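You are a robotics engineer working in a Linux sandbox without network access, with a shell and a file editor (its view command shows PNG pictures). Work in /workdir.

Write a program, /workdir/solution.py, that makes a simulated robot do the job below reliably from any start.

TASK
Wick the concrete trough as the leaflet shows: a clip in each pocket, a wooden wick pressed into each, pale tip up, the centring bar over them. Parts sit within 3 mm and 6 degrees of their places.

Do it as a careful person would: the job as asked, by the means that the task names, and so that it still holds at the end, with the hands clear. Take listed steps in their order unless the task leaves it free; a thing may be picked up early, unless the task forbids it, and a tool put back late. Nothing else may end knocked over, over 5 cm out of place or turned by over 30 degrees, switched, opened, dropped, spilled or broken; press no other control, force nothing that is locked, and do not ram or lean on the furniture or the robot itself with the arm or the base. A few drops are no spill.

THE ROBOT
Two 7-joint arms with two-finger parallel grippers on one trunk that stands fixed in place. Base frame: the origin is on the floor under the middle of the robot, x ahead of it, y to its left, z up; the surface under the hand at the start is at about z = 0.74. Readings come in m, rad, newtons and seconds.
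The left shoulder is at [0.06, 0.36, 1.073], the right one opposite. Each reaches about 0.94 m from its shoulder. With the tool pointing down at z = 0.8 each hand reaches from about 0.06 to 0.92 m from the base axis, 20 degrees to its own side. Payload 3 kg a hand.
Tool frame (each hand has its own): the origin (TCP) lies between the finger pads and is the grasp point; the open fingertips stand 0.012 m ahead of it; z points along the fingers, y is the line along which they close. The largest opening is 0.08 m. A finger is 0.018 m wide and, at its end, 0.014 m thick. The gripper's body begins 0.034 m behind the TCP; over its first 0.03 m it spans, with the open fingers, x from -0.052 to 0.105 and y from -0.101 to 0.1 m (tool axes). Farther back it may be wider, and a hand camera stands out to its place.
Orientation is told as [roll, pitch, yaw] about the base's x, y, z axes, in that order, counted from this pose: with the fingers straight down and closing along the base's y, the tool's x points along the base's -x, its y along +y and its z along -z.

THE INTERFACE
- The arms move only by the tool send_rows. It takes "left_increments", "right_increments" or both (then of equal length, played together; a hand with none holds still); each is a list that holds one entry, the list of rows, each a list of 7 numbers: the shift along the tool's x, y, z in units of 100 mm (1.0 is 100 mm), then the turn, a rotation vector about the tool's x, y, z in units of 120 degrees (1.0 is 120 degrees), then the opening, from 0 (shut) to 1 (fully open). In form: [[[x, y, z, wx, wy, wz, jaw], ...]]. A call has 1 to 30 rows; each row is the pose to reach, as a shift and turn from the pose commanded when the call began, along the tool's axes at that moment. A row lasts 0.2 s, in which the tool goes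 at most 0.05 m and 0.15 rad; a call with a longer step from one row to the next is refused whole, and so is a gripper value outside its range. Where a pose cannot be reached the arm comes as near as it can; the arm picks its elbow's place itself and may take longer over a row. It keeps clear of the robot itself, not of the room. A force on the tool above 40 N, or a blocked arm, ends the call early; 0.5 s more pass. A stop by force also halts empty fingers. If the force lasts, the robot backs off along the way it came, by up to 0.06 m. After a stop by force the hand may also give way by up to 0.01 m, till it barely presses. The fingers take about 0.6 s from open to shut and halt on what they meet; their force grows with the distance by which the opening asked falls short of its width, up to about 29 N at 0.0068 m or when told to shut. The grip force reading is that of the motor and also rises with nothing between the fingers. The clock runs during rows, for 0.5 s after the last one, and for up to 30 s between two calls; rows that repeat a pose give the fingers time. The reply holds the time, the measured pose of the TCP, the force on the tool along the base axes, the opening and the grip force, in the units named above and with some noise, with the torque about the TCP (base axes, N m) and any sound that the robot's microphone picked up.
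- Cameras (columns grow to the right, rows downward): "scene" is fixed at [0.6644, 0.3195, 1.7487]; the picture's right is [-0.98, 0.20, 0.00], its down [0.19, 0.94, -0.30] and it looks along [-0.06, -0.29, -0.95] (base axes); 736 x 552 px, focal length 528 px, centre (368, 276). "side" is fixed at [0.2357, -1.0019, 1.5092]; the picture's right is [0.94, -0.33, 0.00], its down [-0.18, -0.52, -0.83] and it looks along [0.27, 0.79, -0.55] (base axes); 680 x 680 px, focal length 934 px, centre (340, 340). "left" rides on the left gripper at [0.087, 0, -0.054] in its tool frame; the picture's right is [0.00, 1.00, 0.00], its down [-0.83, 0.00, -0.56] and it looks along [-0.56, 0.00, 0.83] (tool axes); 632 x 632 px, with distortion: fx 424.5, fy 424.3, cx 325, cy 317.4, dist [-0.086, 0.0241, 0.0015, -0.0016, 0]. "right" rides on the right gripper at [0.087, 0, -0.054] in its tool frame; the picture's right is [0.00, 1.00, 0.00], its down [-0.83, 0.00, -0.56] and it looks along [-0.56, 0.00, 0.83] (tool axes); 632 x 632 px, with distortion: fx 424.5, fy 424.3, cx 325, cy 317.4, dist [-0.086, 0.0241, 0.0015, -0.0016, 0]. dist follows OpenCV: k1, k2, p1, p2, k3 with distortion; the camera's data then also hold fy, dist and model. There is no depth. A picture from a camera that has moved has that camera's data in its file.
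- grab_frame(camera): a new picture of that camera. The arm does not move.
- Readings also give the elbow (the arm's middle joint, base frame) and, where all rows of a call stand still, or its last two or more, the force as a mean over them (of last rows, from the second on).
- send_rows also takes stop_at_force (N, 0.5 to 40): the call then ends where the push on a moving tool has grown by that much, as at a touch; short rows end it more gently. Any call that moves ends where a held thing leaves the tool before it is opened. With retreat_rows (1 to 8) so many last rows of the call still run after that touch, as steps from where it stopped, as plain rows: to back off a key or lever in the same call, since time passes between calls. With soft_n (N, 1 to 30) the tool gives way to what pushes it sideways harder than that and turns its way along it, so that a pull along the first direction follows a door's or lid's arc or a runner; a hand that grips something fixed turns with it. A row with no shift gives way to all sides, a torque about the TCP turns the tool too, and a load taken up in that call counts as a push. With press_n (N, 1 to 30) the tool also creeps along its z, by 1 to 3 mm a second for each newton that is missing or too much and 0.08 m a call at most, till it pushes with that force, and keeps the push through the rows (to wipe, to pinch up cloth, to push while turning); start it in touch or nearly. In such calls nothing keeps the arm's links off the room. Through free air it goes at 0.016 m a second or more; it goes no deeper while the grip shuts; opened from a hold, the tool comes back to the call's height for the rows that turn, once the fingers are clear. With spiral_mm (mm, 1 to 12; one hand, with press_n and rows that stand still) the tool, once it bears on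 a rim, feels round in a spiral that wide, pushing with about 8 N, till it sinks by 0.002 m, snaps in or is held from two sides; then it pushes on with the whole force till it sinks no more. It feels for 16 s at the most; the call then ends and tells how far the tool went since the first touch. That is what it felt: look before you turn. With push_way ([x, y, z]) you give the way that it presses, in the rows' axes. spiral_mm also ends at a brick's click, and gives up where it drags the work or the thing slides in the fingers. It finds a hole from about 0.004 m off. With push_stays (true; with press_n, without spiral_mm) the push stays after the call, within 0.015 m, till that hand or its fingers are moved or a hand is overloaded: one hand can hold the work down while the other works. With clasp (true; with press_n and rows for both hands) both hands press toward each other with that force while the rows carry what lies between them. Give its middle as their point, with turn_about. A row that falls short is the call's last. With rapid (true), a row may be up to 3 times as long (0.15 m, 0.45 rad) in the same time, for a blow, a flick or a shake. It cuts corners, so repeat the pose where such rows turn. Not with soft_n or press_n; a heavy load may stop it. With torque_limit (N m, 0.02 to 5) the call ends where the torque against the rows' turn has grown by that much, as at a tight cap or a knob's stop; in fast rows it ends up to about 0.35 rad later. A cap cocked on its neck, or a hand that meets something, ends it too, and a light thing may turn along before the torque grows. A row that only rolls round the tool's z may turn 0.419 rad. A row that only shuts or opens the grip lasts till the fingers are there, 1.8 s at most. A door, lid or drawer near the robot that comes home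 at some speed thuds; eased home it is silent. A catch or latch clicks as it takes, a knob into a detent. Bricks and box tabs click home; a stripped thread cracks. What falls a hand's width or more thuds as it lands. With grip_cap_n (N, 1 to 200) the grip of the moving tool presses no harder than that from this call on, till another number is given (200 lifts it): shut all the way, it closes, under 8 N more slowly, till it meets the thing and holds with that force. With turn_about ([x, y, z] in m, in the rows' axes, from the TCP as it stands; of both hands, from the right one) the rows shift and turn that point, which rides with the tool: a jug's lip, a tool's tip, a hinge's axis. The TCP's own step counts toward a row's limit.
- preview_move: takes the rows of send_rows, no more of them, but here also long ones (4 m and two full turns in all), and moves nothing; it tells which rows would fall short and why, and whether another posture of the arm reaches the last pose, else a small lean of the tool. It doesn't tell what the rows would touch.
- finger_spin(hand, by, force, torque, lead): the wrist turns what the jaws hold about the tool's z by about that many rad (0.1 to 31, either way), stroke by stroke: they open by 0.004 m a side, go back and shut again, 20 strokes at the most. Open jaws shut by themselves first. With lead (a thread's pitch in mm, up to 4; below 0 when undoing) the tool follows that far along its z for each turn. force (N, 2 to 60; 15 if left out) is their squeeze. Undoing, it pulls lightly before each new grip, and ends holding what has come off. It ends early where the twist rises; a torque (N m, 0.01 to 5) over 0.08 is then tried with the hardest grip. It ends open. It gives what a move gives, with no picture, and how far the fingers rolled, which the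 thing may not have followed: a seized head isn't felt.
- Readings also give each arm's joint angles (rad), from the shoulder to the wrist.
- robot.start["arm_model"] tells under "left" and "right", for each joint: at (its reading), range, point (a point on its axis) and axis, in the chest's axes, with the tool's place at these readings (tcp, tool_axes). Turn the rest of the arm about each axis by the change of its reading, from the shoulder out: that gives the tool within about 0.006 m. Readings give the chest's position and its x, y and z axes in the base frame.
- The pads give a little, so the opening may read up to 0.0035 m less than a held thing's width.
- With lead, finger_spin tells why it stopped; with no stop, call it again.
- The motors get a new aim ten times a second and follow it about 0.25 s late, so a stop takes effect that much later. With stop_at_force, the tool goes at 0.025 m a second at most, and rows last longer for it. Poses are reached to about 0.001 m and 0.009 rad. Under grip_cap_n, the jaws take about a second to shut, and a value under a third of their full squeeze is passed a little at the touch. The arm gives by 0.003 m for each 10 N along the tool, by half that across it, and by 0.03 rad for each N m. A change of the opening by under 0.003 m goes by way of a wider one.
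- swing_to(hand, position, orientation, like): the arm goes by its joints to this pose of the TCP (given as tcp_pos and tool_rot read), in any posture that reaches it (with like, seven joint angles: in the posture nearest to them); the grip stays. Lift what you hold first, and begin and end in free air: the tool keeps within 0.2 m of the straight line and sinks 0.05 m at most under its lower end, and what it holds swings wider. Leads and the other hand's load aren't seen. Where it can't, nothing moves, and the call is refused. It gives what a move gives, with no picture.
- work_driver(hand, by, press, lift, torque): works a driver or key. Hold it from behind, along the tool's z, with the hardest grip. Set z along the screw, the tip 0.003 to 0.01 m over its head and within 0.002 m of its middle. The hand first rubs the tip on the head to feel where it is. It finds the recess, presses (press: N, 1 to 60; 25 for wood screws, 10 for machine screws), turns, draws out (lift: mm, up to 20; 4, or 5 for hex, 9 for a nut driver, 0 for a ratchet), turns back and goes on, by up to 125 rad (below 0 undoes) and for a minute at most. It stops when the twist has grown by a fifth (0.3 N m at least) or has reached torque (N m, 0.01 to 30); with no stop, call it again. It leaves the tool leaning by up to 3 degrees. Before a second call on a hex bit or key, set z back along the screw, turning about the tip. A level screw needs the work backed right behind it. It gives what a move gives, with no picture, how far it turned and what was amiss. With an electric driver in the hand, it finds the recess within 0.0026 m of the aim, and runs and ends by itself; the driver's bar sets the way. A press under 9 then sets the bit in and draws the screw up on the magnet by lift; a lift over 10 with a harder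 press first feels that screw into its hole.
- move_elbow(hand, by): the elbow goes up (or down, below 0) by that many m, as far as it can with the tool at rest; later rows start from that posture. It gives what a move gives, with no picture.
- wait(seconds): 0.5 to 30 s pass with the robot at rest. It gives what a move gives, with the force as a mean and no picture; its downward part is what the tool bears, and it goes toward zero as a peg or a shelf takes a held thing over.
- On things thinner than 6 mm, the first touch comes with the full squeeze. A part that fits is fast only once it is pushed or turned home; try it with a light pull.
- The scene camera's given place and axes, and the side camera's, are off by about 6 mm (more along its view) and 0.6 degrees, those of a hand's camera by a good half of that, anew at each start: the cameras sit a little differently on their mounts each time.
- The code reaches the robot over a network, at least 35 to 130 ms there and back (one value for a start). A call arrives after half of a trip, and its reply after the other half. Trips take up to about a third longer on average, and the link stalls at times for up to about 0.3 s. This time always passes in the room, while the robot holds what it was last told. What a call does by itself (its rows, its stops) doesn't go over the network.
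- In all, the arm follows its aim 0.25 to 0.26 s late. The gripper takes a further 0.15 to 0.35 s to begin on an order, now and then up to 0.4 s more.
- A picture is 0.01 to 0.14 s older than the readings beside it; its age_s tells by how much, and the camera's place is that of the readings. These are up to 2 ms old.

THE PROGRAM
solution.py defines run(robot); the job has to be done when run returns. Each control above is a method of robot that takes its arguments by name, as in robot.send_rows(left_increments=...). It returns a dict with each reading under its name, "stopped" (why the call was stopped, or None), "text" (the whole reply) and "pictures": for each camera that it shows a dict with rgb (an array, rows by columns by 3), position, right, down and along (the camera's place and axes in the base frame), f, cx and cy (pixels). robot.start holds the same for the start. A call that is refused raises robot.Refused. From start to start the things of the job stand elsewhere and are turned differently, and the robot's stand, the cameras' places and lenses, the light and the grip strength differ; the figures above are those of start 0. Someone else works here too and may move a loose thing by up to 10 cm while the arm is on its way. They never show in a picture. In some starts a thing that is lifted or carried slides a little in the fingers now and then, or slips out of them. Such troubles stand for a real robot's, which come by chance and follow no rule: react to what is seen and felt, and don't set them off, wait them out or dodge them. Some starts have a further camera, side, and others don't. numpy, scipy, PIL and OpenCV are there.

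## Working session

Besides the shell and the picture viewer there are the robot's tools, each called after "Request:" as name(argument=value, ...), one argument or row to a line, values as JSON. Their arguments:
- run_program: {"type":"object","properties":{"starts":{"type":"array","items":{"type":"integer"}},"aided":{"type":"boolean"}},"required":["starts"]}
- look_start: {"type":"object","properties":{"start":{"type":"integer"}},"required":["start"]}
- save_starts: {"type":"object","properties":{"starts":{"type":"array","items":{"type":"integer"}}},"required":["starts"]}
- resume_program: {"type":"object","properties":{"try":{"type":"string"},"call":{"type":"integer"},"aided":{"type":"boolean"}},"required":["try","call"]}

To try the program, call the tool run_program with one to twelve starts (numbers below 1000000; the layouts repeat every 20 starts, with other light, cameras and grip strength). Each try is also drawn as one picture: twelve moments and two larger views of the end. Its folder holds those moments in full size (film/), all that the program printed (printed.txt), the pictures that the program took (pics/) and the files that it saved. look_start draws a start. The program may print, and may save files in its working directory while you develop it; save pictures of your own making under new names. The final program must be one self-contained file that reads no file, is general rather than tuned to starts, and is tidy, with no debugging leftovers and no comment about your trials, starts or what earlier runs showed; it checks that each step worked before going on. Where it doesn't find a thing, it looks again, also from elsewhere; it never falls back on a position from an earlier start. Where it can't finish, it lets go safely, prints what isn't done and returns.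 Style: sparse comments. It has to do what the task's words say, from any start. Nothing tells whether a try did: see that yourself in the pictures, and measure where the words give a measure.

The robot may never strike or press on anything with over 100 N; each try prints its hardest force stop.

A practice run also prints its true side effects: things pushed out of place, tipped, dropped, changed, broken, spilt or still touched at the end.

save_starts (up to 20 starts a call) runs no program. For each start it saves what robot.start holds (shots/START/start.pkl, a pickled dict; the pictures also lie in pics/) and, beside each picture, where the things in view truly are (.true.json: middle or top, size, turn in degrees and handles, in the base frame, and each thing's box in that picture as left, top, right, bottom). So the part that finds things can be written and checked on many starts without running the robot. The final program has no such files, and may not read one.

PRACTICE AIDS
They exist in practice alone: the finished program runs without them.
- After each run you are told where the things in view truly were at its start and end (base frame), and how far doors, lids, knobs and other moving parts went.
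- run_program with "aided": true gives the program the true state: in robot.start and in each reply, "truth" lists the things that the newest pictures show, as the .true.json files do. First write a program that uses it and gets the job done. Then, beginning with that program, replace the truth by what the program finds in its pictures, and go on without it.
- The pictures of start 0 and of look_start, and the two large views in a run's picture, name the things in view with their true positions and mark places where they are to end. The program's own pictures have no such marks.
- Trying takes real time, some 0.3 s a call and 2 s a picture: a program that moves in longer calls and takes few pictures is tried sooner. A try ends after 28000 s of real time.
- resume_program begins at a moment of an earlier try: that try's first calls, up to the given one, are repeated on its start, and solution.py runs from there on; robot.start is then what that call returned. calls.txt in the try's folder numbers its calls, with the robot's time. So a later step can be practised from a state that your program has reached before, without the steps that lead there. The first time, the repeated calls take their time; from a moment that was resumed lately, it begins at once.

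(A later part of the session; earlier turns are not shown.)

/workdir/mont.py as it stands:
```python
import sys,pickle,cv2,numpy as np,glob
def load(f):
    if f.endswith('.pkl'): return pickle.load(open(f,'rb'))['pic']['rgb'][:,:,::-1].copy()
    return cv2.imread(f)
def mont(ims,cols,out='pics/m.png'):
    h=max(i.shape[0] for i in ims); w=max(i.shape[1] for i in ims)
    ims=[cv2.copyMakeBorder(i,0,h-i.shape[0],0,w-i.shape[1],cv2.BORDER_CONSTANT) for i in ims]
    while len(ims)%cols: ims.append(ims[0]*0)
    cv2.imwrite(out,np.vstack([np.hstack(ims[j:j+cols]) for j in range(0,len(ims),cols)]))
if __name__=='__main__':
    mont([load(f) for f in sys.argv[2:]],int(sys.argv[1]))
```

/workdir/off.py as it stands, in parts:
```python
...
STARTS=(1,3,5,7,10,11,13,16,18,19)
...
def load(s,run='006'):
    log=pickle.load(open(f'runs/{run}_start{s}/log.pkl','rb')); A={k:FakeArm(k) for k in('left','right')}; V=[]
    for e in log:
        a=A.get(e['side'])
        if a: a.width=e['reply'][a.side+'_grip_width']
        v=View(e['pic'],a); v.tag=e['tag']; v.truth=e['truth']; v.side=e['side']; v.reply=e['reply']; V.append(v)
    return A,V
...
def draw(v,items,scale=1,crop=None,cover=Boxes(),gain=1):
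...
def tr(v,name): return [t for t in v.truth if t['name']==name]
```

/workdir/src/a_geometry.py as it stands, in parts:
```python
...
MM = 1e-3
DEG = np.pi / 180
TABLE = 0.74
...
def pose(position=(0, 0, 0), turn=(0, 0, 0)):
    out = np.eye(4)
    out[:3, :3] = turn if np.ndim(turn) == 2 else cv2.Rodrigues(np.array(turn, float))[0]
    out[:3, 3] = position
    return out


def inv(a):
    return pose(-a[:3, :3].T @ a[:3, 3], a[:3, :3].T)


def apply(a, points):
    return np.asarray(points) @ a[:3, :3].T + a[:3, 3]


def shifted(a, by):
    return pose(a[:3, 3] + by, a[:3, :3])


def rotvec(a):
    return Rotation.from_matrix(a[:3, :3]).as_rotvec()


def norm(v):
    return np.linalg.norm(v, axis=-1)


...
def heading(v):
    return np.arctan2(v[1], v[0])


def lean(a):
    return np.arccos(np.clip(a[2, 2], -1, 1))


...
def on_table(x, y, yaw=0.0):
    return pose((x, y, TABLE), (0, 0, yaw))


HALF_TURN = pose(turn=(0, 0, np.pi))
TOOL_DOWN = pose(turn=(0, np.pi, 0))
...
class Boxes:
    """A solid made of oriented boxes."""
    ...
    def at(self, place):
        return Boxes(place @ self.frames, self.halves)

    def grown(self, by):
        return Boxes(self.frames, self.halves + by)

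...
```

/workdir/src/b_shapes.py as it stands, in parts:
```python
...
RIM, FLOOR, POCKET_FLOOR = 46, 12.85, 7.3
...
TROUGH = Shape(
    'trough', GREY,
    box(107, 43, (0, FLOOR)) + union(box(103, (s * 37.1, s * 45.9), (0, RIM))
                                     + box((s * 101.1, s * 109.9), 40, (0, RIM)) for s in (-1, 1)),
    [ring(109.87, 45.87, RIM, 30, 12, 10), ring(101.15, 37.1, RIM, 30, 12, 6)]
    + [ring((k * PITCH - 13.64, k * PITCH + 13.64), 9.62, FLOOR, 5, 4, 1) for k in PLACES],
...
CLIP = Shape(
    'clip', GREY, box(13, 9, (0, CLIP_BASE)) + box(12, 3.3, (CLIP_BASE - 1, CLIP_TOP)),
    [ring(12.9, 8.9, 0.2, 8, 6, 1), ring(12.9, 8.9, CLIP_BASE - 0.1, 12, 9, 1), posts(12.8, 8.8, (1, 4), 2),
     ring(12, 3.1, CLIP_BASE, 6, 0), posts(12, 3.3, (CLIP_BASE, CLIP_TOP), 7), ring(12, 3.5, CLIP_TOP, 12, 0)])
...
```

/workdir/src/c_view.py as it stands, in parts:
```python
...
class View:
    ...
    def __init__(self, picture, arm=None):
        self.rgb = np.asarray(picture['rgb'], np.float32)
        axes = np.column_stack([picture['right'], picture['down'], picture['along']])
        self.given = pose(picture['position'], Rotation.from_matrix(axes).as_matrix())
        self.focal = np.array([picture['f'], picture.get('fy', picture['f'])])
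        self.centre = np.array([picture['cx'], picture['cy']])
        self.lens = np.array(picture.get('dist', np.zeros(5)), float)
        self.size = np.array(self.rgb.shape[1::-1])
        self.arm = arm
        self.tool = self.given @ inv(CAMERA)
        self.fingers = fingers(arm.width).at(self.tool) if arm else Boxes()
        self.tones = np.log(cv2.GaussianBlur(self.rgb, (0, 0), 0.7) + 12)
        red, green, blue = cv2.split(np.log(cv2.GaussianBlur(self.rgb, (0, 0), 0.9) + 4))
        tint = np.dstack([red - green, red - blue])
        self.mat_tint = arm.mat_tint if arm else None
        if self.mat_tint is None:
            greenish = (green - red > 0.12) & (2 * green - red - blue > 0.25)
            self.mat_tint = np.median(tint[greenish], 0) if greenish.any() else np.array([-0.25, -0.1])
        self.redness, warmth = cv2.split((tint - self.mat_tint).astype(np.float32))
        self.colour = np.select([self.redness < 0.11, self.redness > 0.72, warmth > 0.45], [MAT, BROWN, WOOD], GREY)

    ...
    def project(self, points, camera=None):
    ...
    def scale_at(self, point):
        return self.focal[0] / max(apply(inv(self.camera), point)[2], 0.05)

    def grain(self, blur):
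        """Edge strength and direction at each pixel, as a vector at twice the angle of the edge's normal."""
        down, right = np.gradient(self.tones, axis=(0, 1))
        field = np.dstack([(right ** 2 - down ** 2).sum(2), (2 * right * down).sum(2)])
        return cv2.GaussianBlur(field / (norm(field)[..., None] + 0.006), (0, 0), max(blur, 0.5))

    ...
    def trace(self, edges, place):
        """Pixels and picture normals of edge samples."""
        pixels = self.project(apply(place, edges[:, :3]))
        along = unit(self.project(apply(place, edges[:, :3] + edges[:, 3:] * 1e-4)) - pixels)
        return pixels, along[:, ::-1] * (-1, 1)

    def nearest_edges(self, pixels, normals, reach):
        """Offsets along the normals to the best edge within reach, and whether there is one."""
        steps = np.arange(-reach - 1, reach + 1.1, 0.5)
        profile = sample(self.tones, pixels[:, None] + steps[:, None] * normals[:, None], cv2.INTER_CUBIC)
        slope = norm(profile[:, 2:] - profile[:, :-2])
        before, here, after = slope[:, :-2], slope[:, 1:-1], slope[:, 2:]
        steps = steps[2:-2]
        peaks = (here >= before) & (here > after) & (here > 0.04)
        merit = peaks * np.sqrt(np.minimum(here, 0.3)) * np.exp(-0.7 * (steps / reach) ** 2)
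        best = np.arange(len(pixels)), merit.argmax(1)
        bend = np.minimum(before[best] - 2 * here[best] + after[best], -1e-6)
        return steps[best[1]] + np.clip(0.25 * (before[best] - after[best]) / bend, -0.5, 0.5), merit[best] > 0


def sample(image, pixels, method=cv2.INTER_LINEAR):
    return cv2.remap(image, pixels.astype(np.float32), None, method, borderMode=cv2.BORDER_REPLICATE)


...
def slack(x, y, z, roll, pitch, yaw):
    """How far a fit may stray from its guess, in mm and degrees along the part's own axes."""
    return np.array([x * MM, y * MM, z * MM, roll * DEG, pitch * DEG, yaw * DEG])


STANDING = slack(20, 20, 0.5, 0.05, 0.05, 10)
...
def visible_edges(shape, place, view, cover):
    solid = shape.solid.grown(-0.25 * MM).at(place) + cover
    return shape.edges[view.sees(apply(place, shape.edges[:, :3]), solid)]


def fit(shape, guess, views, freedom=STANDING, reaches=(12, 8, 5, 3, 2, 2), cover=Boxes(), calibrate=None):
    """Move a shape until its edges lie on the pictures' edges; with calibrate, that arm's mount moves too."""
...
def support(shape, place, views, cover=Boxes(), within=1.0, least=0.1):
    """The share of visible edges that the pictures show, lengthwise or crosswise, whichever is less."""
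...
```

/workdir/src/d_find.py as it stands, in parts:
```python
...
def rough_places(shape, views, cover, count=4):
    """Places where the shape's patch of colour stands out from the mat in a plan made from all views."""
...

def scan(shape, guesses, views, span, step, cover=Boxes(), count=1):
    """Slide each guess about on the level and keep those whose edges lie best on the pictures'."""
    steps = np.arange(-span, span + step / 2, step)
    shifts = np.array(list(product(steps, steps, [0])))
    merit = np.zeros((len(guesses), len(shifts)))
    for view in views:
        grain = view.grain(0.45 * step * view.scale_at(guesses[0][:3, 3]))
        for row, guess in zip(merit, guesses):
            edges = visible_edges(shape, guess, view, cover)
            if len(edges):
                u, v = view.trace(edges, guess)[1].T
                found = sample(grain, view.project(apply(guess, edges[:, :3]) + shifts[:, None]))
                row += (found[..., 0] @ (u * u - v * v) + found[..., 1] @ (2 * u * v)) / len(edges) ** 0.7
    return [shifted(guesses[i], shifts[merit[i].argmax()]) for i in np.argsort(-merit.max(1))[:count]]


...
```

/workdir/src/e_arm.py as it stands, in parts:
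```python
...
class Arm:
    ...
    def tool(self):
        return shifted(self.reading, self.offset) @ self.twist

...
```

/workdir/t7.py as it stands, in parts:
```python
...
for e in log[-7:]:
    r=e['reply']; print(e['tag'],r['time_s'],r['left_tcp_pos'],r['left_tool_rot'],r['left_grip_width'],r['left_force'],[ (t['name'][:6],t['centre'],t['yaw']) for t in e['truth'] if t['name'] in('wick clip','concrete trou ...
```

View /workdir/pics/m.png

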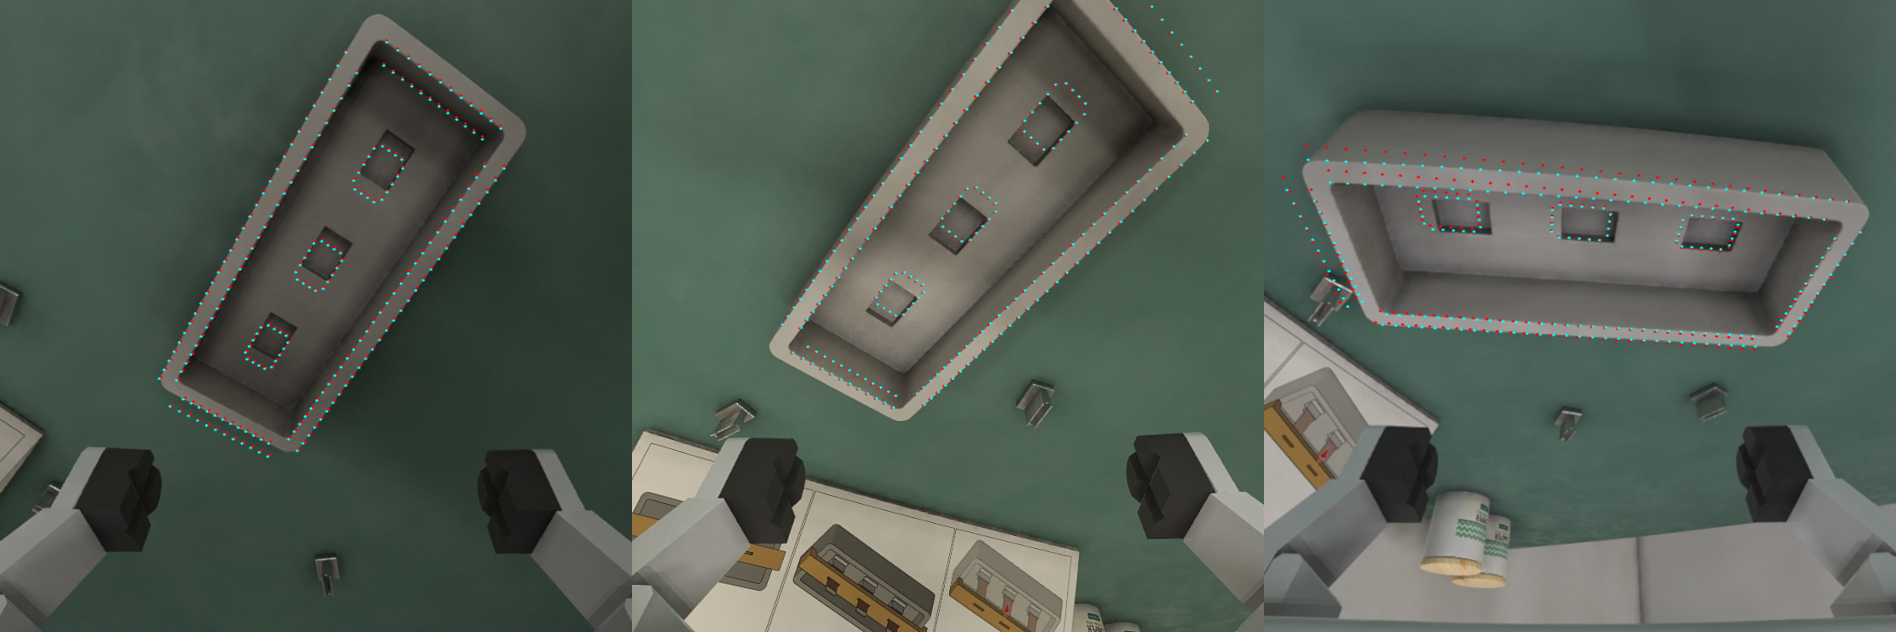

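```bash
cd /workdir && cat > t3.py <<'EOF'
from off import *
M=pickle.load(open('mounts.pkl','rb'))
E=TROUGH.edges
def group(e):
    x,y,z=np.abs(e[:,:3]).T*1e3; al=e[:,3]>.5
    return np.where(z>40,np.where(al,np.where(y>40,0,1),np.where(x>105,2,3)),np.where(al,4,5))
for s,side in((10,'right'),(18,'left'),(19,'right'),(3,'left'),(7,'left'),(1,'left')):
    A,V=load(s); C=[v for v in V if v.tag=='calib' and v.side==side]
    for ex in(0,1,1.5,2.2):
        for v in C:
            if ex: v.tones=cv2.GaussianBlur((v.rgb/v.rgb.mean())**ex/ex,(0,0),.7)
        A[side].mount,p=M[s,side]
        p=fit(TROUGH,on_table(*p[:2,3],heading(p[:3,0])),C,slack(20,20,1,.1,.1,5),reaches=(4,3,2,2),calibrate=A[side]); O=[];G=[];D=[]
        for v in C:
            e=visible_edges(TROUGH,p,v,Boxes()); px,n=v.trace(e,p); o,f=v.nearest_edges(px,n,2); g=group(e)
            c=e[:,:3].copy(); c[:,0]-=np.where(g>3,np.rint(c[:,0]/.062)*.062,0); out=np.sign(c)*np.where(e[:,3:4]>.5,[0,1,0],[1,0,0])
            k=((v.project(apply(p,e[:,:3]+out*1e-3))-px)*n).sum(1)
            O+=list(o[f]);G+=list(g[f]);D+=list((o/k)[f])
        O,G,D=map(np.array,(O,G,D)); m=A[side].mount
        print(s,side,ex,'%.2f'%(np.median(abs(O))*1.48),np.array([np.median(D[G==i]) for i in range(6)]),'lean %.2f z %.2f'%(lean(p)/DEG,(p[2,3]-TABLE)*1e3),np.r_[m[:3,3]*1e3,rotvec(m)*1e3])
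EOF
python t3.py
```

```text
10 right 0 0.45 [ 0.15 -0.14  0.2  -0.38 -0.11 -0.19] lean 0.08 z -0.49 [-0.47 -1.25 -1.34 -4.73  4.85  0.07]
10 right 1 0.25 [ 0.02 -0.02  0.07 -0.18  0.02 -0.02] lean 0.14 z -0.47 [-0.42 -1.25 -1.39 -4.71  4.6   0.3 ]
10 right 1.5 0.24 [-0.03  0.03  0.01 -0.09  0.07  0.03] lean 0.15 z -0.47 [-0.42 -1.28 -1.4  -4.77  4.62  0.41]
10 right 2.2 0.34 [-0.09  0.11 -0.07 -0.    0.17  0.11] lean 0.14 z -0.36 [-0.4  -1.17 -1.5  -4.63  4.5   0.27]
18 left 0 0.38 [ 0.17 -0.15  0.15 -0.17 -0.09 -0.14] lean 0.08 z -1.09 [-1.34 -3.85 -4.34  8.73 -6.95  5.33]
18 left 1 0.22 [ 0.06 -0.05  0.01 -0.01  0.01  0.01] lean 0.11 z -1.01 [-1.32 -3.76 -4.4   8.86 -7.29  7.16]
18 left 1.5 0.22 [ 0.01 -0.   -0.03  0.03  0.05  0.04] lean 0.11 z -0.99 [-1.31 -3.73 -4.43  8.92 -7.32  7.27]
18 left 2.2 0.25 [-0.03  0.04 -0.1   0.12  0.1   0.09] lean 0.11 z -0.93 [-1.24 -3.68 -4.48  9.   -7.56  7.06]
19 right 0 0.39 [ 0.16 -0.15  0.19 -0.17 -0.07 -0.18] lean 0.05 z -0.50 [ 0.51  1.93 -5.72 -4.91  1.66 -4.55]
19 right 1 0.21 [ 0.03 -0.03  0.06 -0.03  0.04 -0.02] lean 0.08 z -0.36 [ 0.58  2.05 -5.88 -4.81  1.43 -4.82]
19 right 1.5 0.20 [-0.01  0.01  0.02  0.02  0.08  0.03] lean 0.09 z -0.32 [ 0.61  2.07 -5.91 -4.78  1.29 -4.58]
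19 right 2.2 0.26 [-0.07  0.06 -0.07  0.08  0.14  0.08] lean 0.09 z -0.25 [ 0.63  2.12 -5.98 -4.68  1.07 -4.07]
3 left 0 0.45 [ 0.18 -0.15  0.14 -0.19 -0.13 -0.19] lean 0.08 z 0.34 [ 1.49 -1.41  3.38 -1.59  0.61 -0.88]
3 left 1 0.20 [ 0.03 -0.02  0.02 -0.03 -0.   -0.05] lean 0.11 z 0.59 [ 1.44 -1.24  3.16 -1.33  0.96 -1.82]
3 left 1.5 0.20 [-0.02  0.04 -0.02  0.02  0.05 -0.01] lean 0.12 z 0.68 [ 1.41 -1.16  3.08 -1.19  1.09 -2.07]
3 left 2.2 0.29 [-0.09  0.11 -0.08  0.08  0.13  0.05] lean 0.12 z 0.77 [ 1.34 -1.12  3.01 -1.18  1.38 -2.41]
7 left 0 0.40 [ 0.15 -0.12  0.25 -0.17 -0.15 -0.18] lean 0.04 z -1.30 [ 0.08 -1.8   1.78  4.03 -6.06  1.63]
7 left 1 0.20 [ 0.05 -0.02  0.05 -0.02 -0.01  0.  ] lean 0.06 z -1.36 [ 0.06 -1.81  1.85  4.21 -6.15  2.02]
7 left 1.5 0.20 [0.01 0.01 0.   0.02 0.03 0.07] lean 0.07 z -1.33 [ 0.09 -1.81  1.82  4.12 -6.35  2.25]
7 left 2.2 0.25 [-0.03  0.06 -0.05  0.1   0.08  0.14] lean 0.07 z -1.26 [ 0.11 -1.79  1.78  4.1  -6.41  1.8 ]
1 left 0 0.29 [ 0.15 -0.09  0.14 -0.1  -0.08 -0.11] lean 0.04 z -0.27 [-0.68  0.86 -4.15 -2.03  1.82  3.25]
1 left 1 0.16 [ 0.03 -0.01  0.02  0.01  0.01  0.02] lean 0.04 z -0.21 [-0.68  0.94 -4.22 -1.84  1.79  3.37]
1 left 1.5 0.17 [-0.01  0.02 -0.02  0.05  0.04  0.06] lean 0.04 z -0.19 [-0.68  0.97 -4.24 -1.76  1.82  3.37]
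1 left 2.2 0.23 [-0.04  0.06 -0.06  0.12  0.08  0.14] lean 0.05 z -0.17 [-0.69  0.99 -4.25 -1.71  1.85  3.43]
```

```bash
cd /workdir && python - <<'EOF'
s=open('src/c_view.py').read()
s=s.replace("self.tones = np.log(cv2.GaussianBlur(self.rgb, (0, 0), 0.7) + 12)","self.tones = cv2.GaussianBlur(self.rgb, (0, 0), 0.7) + 12")
s=s.replace("np.gradient(self.tones, axis","np.gradient(np.log(self.tones), axis")
s=s.replace("slope = norm(profile[:, 2:] - profile[:, :-2])","slope = norm(profile[:, 2:] - profile[:, :-2]) / profile.mean((1, 2))[:, None]")
open('src/c_view.py','w').write(s)
EOF
cat > t4.py <<'EOF'
from off import *
M=pickle.load(open('mounts.pkl','rb')); ims=[]
for s in STARTS:
    A,V=load(s); A['left'].mount=M[s,'left'][0]
    D=[v for v in V if v.tag=='dropped']
    for i,v in enumerate(D):
        ts=tr(v,'wick clip')
        if not ts: continue
        t=min(ts,key=lambda t:norm(np.subtract(t['centre'],v.tool[:3,3])))
        im=draw(v,[],1.5,(v.project(np.array(t['centre'])),66),gain=1.4)
        cv2.putText(im,f"{s}.{i} {t['tilt']}",(2,14),0,.5,(0,255,255)); ims.append(im)
mont(ims,9)
EOF
python t4.py
```

```text
(no output)
```

View /workdir/pics/m.png

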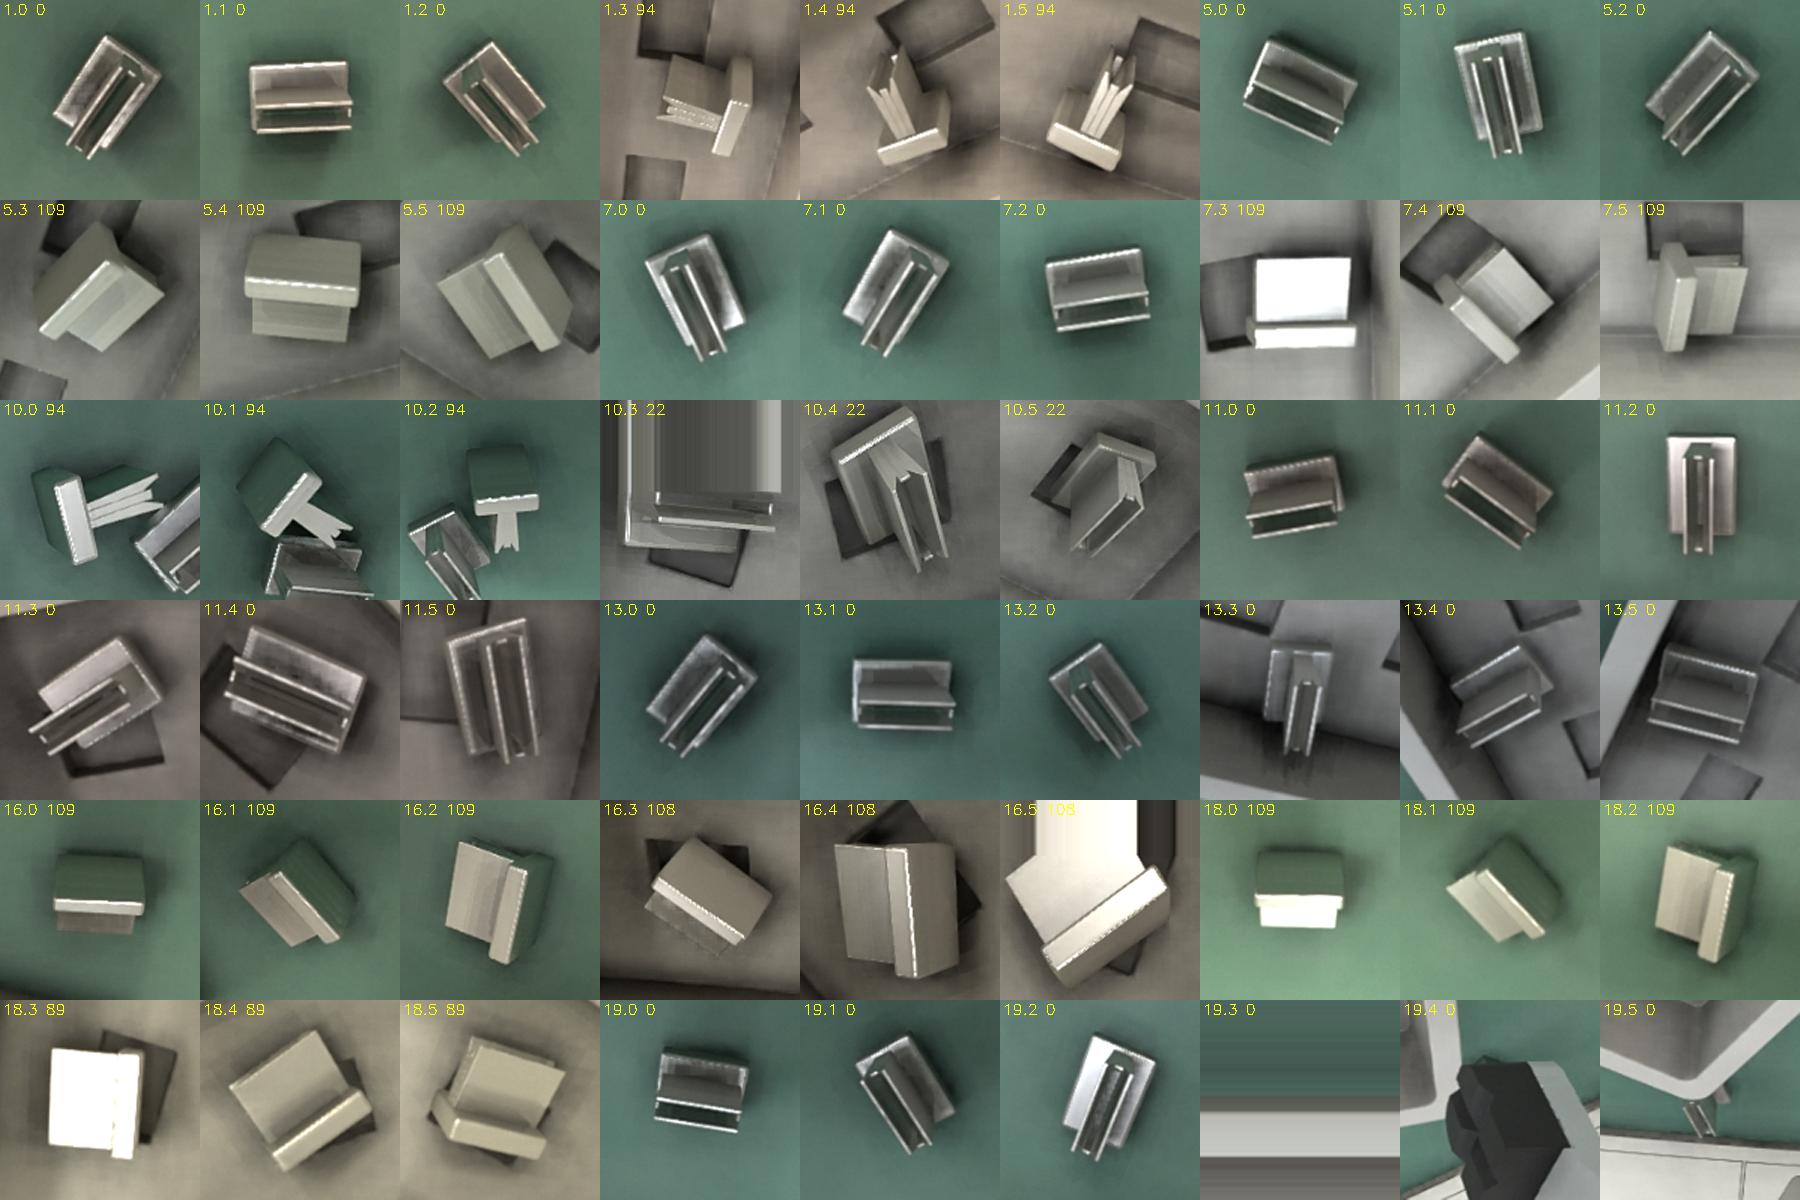

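```bash
cd /workdir && python - <<'EOF'
s=open('src/d_find.py').read()
i=s.index('def scan(')
s=s[:i]+'''def edge_merit(shape, place, view, grain, cover, shifts=np.zeros((1, 3))):
    edges = visible_edges(shape, place, view, cover)
    if not len(edges):
        return np.zeros(len(shifts))
    u, v = view.trace(edges, place)[1].T
    found = sample(grain, view.project(apply(place, edges[:, :3]) + shifts[:, None]))
    return (found[..., 0] @ (u * u - v * v) + found[..., 1] @ (2 * u * v)) / np.sqrt(len(edges) * len(shape.edges))


def match(shape, guesses, views, span, step, freedom=STANDING, cover=Boxes(), count=6):
    """Slide the guesses about on the level, fit those that lie best on the pictures' edges, and keep the best."""
    steps = np.arange(-span, span + step / 2, step)
    shifts = np.array(list(product(steps, steps, [0])))
    pixels = [step * view.scale_at(guesses[0][:3, 3]) for view in views]
    grains = [view.grain(0.4 * size) for view, size in zip(views, pixels)]
    merit = np.array([sum(edge_merit(shape, guess, view, grain, cover, shifts) for view, grain in zip(views, grains))
                      for guess in guesses]).reshape(-1, len(steps), len(steps))
    peaks = np.where(merit == ndimage.maximum_filter(merit, 3), merit, -np.inf).ravel()
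    reaches = np.geomspace(max(3, max(pixels)), 2, 4).round()
    fits = [fit(shape, shifted(guesses[i // len(shifts)], shifts[i % len(shifts)]), views, freedom, reaches, cover)
            for i in np.argsort(-peaks)[:count] if np.isfinite(peaks[i])]
    grains = [view.grain(0.8) for view in views]
    return max(fits, key=lambda p: sum(edge_merit(shape, p, v, grain, cover)[0] for v, grain in zip(views, grains)))


def turned(place, most, step):
    return [place @ pose(turn=(0, 0, yaw * DEG)) for yaw in np.arange(-most, most + step / 2, step)]


def resting(shape, attitude, point):
    """The shape in that attitude with its middle over a point, lying at the level of the point."""
    middle = apply(attitude, shape.middle)
    return shifted(attitude, point - (middle[0], middle[1], apply(attitude, shape.edges[:, :3])[:, 2].min()))


def find_large(shape, views, cover=Boxes()):
    for rough in rough_places(shape, views, cover):
        view = max(views, key=lambda v: len(visible_edges(shape, rough, v, cover)) * v.scale_at(rough[:3, 3]) ** 0.3)
        place = match(shape, turned(rough, 6, 1.5), [view], 0.042, 0.003, slack(20, 20, 3, 0.3, 0.3, 10), cover)
        if support(shape, place, [view], cover, 1.5, 0.4) > 0.55:
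            return place
    return None


def find_clip(views, point, span, cover=Boxes()):
    lies = [((0, 0, 0), 180), ((109 * DEG, 0, 0), 360), ((0, 94 * DEG, 0), 360)]
    guesses = [resting(CLIP, pose(turn=(0, 0, yaw * DEG)) @ pose(turn=tilt), point)
               for tilt, sweep in lies for yaw in range(0, sweep, 12)]
    return match(CLIP, guesses, views, span, 0.002, slack(5, 5, 1, 2, 2, 10), cover, 12)


'''
open('src/d_find.py','w').write(s)
EOF
cat > t4.py <<'EOF'
from off import *
M=pickle.load(open('mounts.pkl','rb')); ims=[]; rng=np.random.default_rng(0); F={}
for s in STARTS:
    A,V=load(s); A['left'].mount=M[s,'left'][0]; T=M[s,'left'][1]
    for tag in('dropped','clip'):
      D=[v for v in V if v.tag==tag]
      for i in range(0,len(D),3):
        W=D[i:i+3]; v=W[1]; ts=tr(v,'wick clip')
        t=min(ts,key=lambda t:norm(v.project(np.array(t['centre']))-(325,240))); c=np.array(t['centre'])
        tt=tr(v,'concrete trough'); cover=TROUGH.solid.at(on_table(*tt[0]['centre'][:2],tt[0]['yaw']*DEG)).grown(-.001) if tt else Boxes()
        ins=tag=='dropped' and i==3 and s!=19
        pt=np.r_[c[:2]+rng.uniform(-.008,.008,2),T[2,3]+(FLOOR*MM if ins else 0)]; out=[]
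        for U in (W,W[:1],W[1:2],W[2:]):
            t0=time.time(); p=find_clip(U,pt,.032 if ins else .012,cover); dt=time.time()-t0
            out.append('%3.0f %4.1f %.2f'%(lean(p)/DEG,norm(apply(p,CLIP.middle)-c)*1e3,support(CLIP,p,U,cover)))
            if U is W:
                F[s,tag,i]=p; out.append('%.1fs'%dt)
                if tag=='dropped': ims.append(draw(v,[(CLIP,p)],2.5,(v.project(c),60),gain=1.4))
        print(s,tag,'in' if ins else '  ',t['tilt'],'|',' | '.join(out))
mont(ims,6); pickle.dump(F,open('clips.pkl','wb'))
EOF
python t4.py
```

```text
1 dropped    0 |   1  1.6 0.66 | 1.0s |   1  2.1 0.73 |   2  2.2 0.76 |   0  2.1 0.76
1 dropped in 94 |  94  1.7 0.55 | 3.7s |  95  3.3 0.69 |  93  1.3 0.54 |  95  3.7 0.67
1 clip    0 |   1  1.4 0.73 | 1.2s |   1  1.7 0.60 |   1  1.1 0.81 |   1  1.1 0.69
1 clip    0 |   1  1.9 0.80 | 1.3s |   1  1.7 0.75 |   2  2.9 0.69 |   1  1.5 0.84
3 clip    0 |   0  2.0 0.66 | 1.2s |   0  1.1 0.51 |   2  2.7 0.61 |   1  1.8 0.62
5 dropped    0 |   1  0.6 0.68 | 1.2s |   2  1.7 0.64 |   1  1.0 0.77 |   1  2.0 0.62
5 dropped in 109 | 110  1.4 0.77 | 3.4s | 109  1.6 0.81 | 110  1.3 0.96 | 110  1.4 0.76
5 clip    0 |   0  0.7 0.65 | 1.2s |   3  1.2 0.76 |   1  1.2 0.65 |   0  2.1 0.64
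5 clip    0 |   1  1.0 0.72 | 1.2s |   1  1.2 0.72 |   1  1.8 0.62 |   1  1.4 0.85
7 dropped    0 |   1  1.2 0.59 | 1.2s |   1  2.1 0.61 |   1  1.9 0.69 |   1  1.2 0.77
7 dropped in 109 | 108  1.2 0.59 | 3.5s | 109  3.3 0.59 | 110  5.9 0.68 | 110  2.0 0.75
7 clip    0 |   1  1.3 0.71 | 1.2s |   1  2.5 0.61 |   1  1.5 0.65 |   1  1.4 0.81
7 clip    0 |   0  0.4 0.63 | 1.2s |   2  3.0 0.51 |   0  0.5 0.79 |   2  1.3 0.67
10 dropped    94 |  95  1.7 0.64 | 1.2s |  94  0.9 0.78 |  95  0.5 0.71 |  96  0.6 0.72
10 dropped in 94 | 109 24.3 0.41 | 3.2s |  93 16.4 0.55 |  94 19.8 0.69 |  93 19.3 0.50
10 clip    0 |   2  0.5 0.70 | 1.0s |   2  1.5 0.56 |   2  2.1 0.69 |   2  0.6 0.85
10 clip    0 |   0  0.9 0.69 | 1.1s |   3  1.5 0.76 |   2  0.8 0.80 |   0  0.3 0.79
11 dropped    0 |   1  1.7 0.78 | 0.7s |   1  2.0 0.74 |   1  1.7 0.67 |   1  1.1 0.52
11 dropped in 0 |   1  0.9 0.60 | 2.3s |   1  2.8 0.75 |   1  1.1 0.62 |   1  1.5 0.61
11 clip    0 |   0  1.8 0.66 | 0.8s |   2  1.0 0.82 |   1  0.8 0.53 |   2  1.6 0.75
11 clip    0 |   1  1.4 0.78 | 0.7s |   2  0.9 0.76 |   1  0.9 0.67 |   1  1.4 0.83
13 dropped    0 |   1  1.3 0.66 | 0.9s |   1  1.4 0.68 |   1  1.2 0.78 |   1  3.0 0.64
13 dropped in 0 |   1  1.2 0.69 | 2.7s |   0  0.8 0.68 |   1  0.7 0.73 |   1  1.2 0.70
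13 clip    0 |   1  1.3 0.56 | 0.8s |   0  1.0 0.67 |   1  1.2 0.59 |   2  2.5 0.58
13 clip    0 |   1  1.8 0.64 | 0.8s |   1  1.8 0.51 |   1  1.7 0.68 |   1  2.1 0.81
16 dropped    109 | 110  2.1 0.79 | 0.8s | 109  3.3 0.62 | 110  3.3 0.61 | 109  2.5 0.75
16 dropped in 108 | 108  2.8 0.81 | 2.6s | 109  4.4 0.88 | 108  3.4 0.78 | 109  4.0 0.91
16 clip    0 |   1  1.6 0.68 | 1.2s |   1  2.3 0.80 |   2  2.9 0.73 |   1  1.9 0.74
16 clip    0 |   1  1.3 0.70 | 1.1s |   1  2.3 0.71 |   2  3.3 0.60 |   3  2.7 0.69
18 dropped    109 | 109  1.1 0.74 | 1.2s | 110  1.0 0.88 | 108  1.5 0.75 | 109  1.0 0.70
18 dropped in 89 | 104  1.5 0.50 | 3.3s | 110  3.9 0.36 | 108  5.5 0.53 | 108  1.3 0.57
18 clip    0 |   1  0.9 0.73 | 1.1s |   1  2.0 0.66 |   1  1.2 0.80 |   0  1.5 0.77
18 clip    0 |   2  0.8 0.52 | 1.2s |   1  1.6 0.64 |   1  1.4 0.57 |   1  1.8 0.56
19 dropped    0 |   1  1.8 0.71 | 1.1s |   1  1.0 0.81 |   2  1.5 0.53 |   0  2.2 0.61
19 dropped    0 | 108 20.0 0.61 | 0.8s |   0 23.2 0.00 | 109  7.8 0.00 | 108 17.0 0.15
19 clip    0 |   0  1.0 0.71 | 1.0s |   1  1.0 0.85 |   1  1.9 0.58 |   0  0.8 0.83
19 clip    0 |   2  1.6 0.72 | 1.3s |   2  1.7 0.64 |   1  1.7 0.72 |   0  1.9 0.72
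```

View /workdir/pics/m.png

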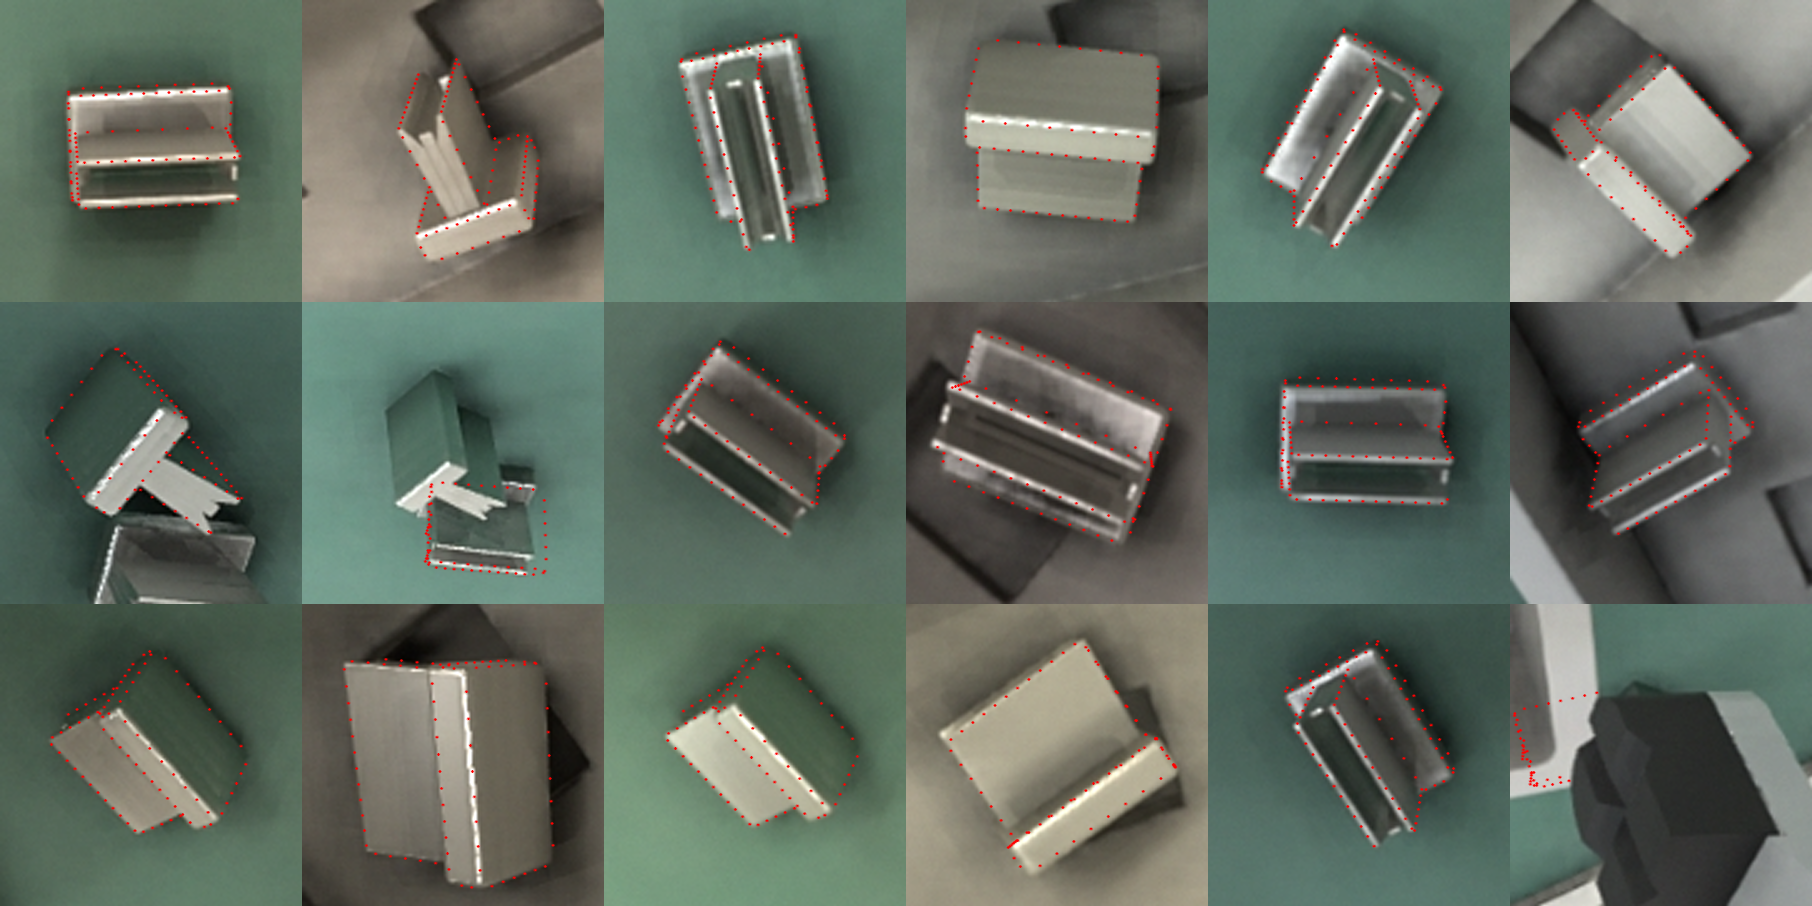

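```bash
cd /workdir && cat > t5.py <<'EOF'
from off import *
M=pickle.load(open('mounts.pkl','rb')); F=pickle.load(open('clips.pkl','rb')); ims=[]
for s in STARTS:
    A,V=load(s); A['left'].mount=M[s,'left'][0]
    G=[i for i,v in enumerate(V) if v.tag=='grasped']
    for n,i in enumerate(G):
        v=V[i]; w=v.reply['left_grip_width']
        if not .004<w<.008: continue
        p=fit(CLIP,F[s,'clip',3*n],V[i-4:i],slack(5,5,1,2,2,10),(3,2,2))
        if (inv(v.tool)@p)[0,0]>0: p=p@HALF_TURN
        h=inv(v.tool)@p; g=v.tool@pose((h[0,3],0,h[2,3]))@TOOL_DOWN; o=[]
        for u in V[i:i+2]:
            q=fit(CLIP,u.tool@inv(v.tool)@g,[u],slack(3,.5,3,1,3,1),(8,5,3,2,2)); k=inv(u.tool)@q
            o+=[k[:3,3]*1e3,rotvec(inv(TOOL_DOWN)@k)/DEG,round(support(CLIP,q,[u]),2)]
        print(s,w,h[:3,3]*1e3,*o)
        if len(ims)<6: ims.append(draw(u,[(CLIP,q)],3.5,(u.project(apply(q,(0,0,.012)))-(0,8),85),gain=1.5))
mont(ims,3)
EOF
python t5.py
```

```text
1 0.0061 [ 0.62  1.22 19.21] [ 1.18  0.35 17.57] [ 0.2   1.34 -0.07] 0.72 [ 0.87  0.3  18.47] [ 0.06  3.06 -0.15] 0.75
1 0.0062 [ 0.25  1.61 20.29] [ 0.14  0.47 18.97] [ 0.52 -1.01 -0.15] 0.64 [ 0.06  0.36 19.41] [ 0.24  1.84 -0.09] 0.64
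5 0.0062 [ 0.79  0.39 18.58] [ 1.59 -0.15 18.3 ] [-0.24  0.4   0.07] 0.48 [ 1.09 -0.26 18.56] [-0.38 -0.19 -0.  ] 0.73
5 0.0062 [ 1.4  -0.97 18.62] [ 1.06  0.04 18.09] [-0.23 -0.24  0.38] 0.62 [-0.16 -0.13 18.67] [-0.32  0.5   0.03] 0.52
7 0.0062 [-0.78 -0.71 18.78] [-0.5  -0.   18.06] [ 0.15 -0.23  0.03] 0.58 [-0.89 -0.   18.59] [ 0.47  1.18 -0.14] 0.53
7 0.0061 [ 0.    0.48 19.1 ] [ 0.19 -0.32 18.31] [-0.8   0.43  0.39] 0.64 [ 0.65 -0.38 18.72] [-0.41  2.55  0.22] 0.62
10 0.0058 [ 0.07  0.29 21.15] [-2.    0.43 21.14] [ 0.93 -1.01 -0.45] 0.5 [-2.65  0.42 22.09] [ 0.94 -0.25 -0.55] 0.66
11 0.006 [ 1.4  -0.73 18.  ] [ 1.33  0.11 17.38] [ 0.44 -1.64 -0.03] 0.7 [ 0.28  0.21 18.84] [ 0.37 -0.15 -0.08] 0.48
11 0.006 [ 0.75 -0.53 19.24] [ 1.89 -0.19 18.47] [-0.38  1.05  0.2 ] 0.7 [ 0.82 -0.14 17.73] [-0.08  0.27  0.16] 0.45
13 0.0063 [ 0.89  0.37 18.79] [ 0.89  0.28 18.01] [-0.61 -0.8   0.14] 0.76 [-0.19  0.3  18.86] [-0.65 -1.18  0.  ] 0.76
13 0.006 [ 1.16  0.33 18.71] [ 1.1   0.34 18.67] [-0.53  0.75 -0.31] 0.76 [ 0.46  0.32 19.59] [-0.51  1.88 -0.13] 0.5
16 0.006 [-0.04 -0.35 20.13] [ 0.7  -0.29 19.46] [-0.32 -0.25  0.31] 0.61 [-0.43 -0.23 20.41] [-0.3  -0.57  0.3 ] 0.67
16 0.006 [-0.41 -0.76 18.94] [-0.51 -0.25 18.24] [-0.36 -1.73  0.35] 0.67 [-0.14 -0.22 19.4 ] [-0.35  2.46  0.52] 0.64
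18 0.0059 [ 2.39  1.05 18.48] [ 2.9  -0.15 17.8 ] [-0.26  0.57  0.02] 0.61 [ 2.4  -0.1  18.55] [-0.35  1.58  0.18] 0.7
```

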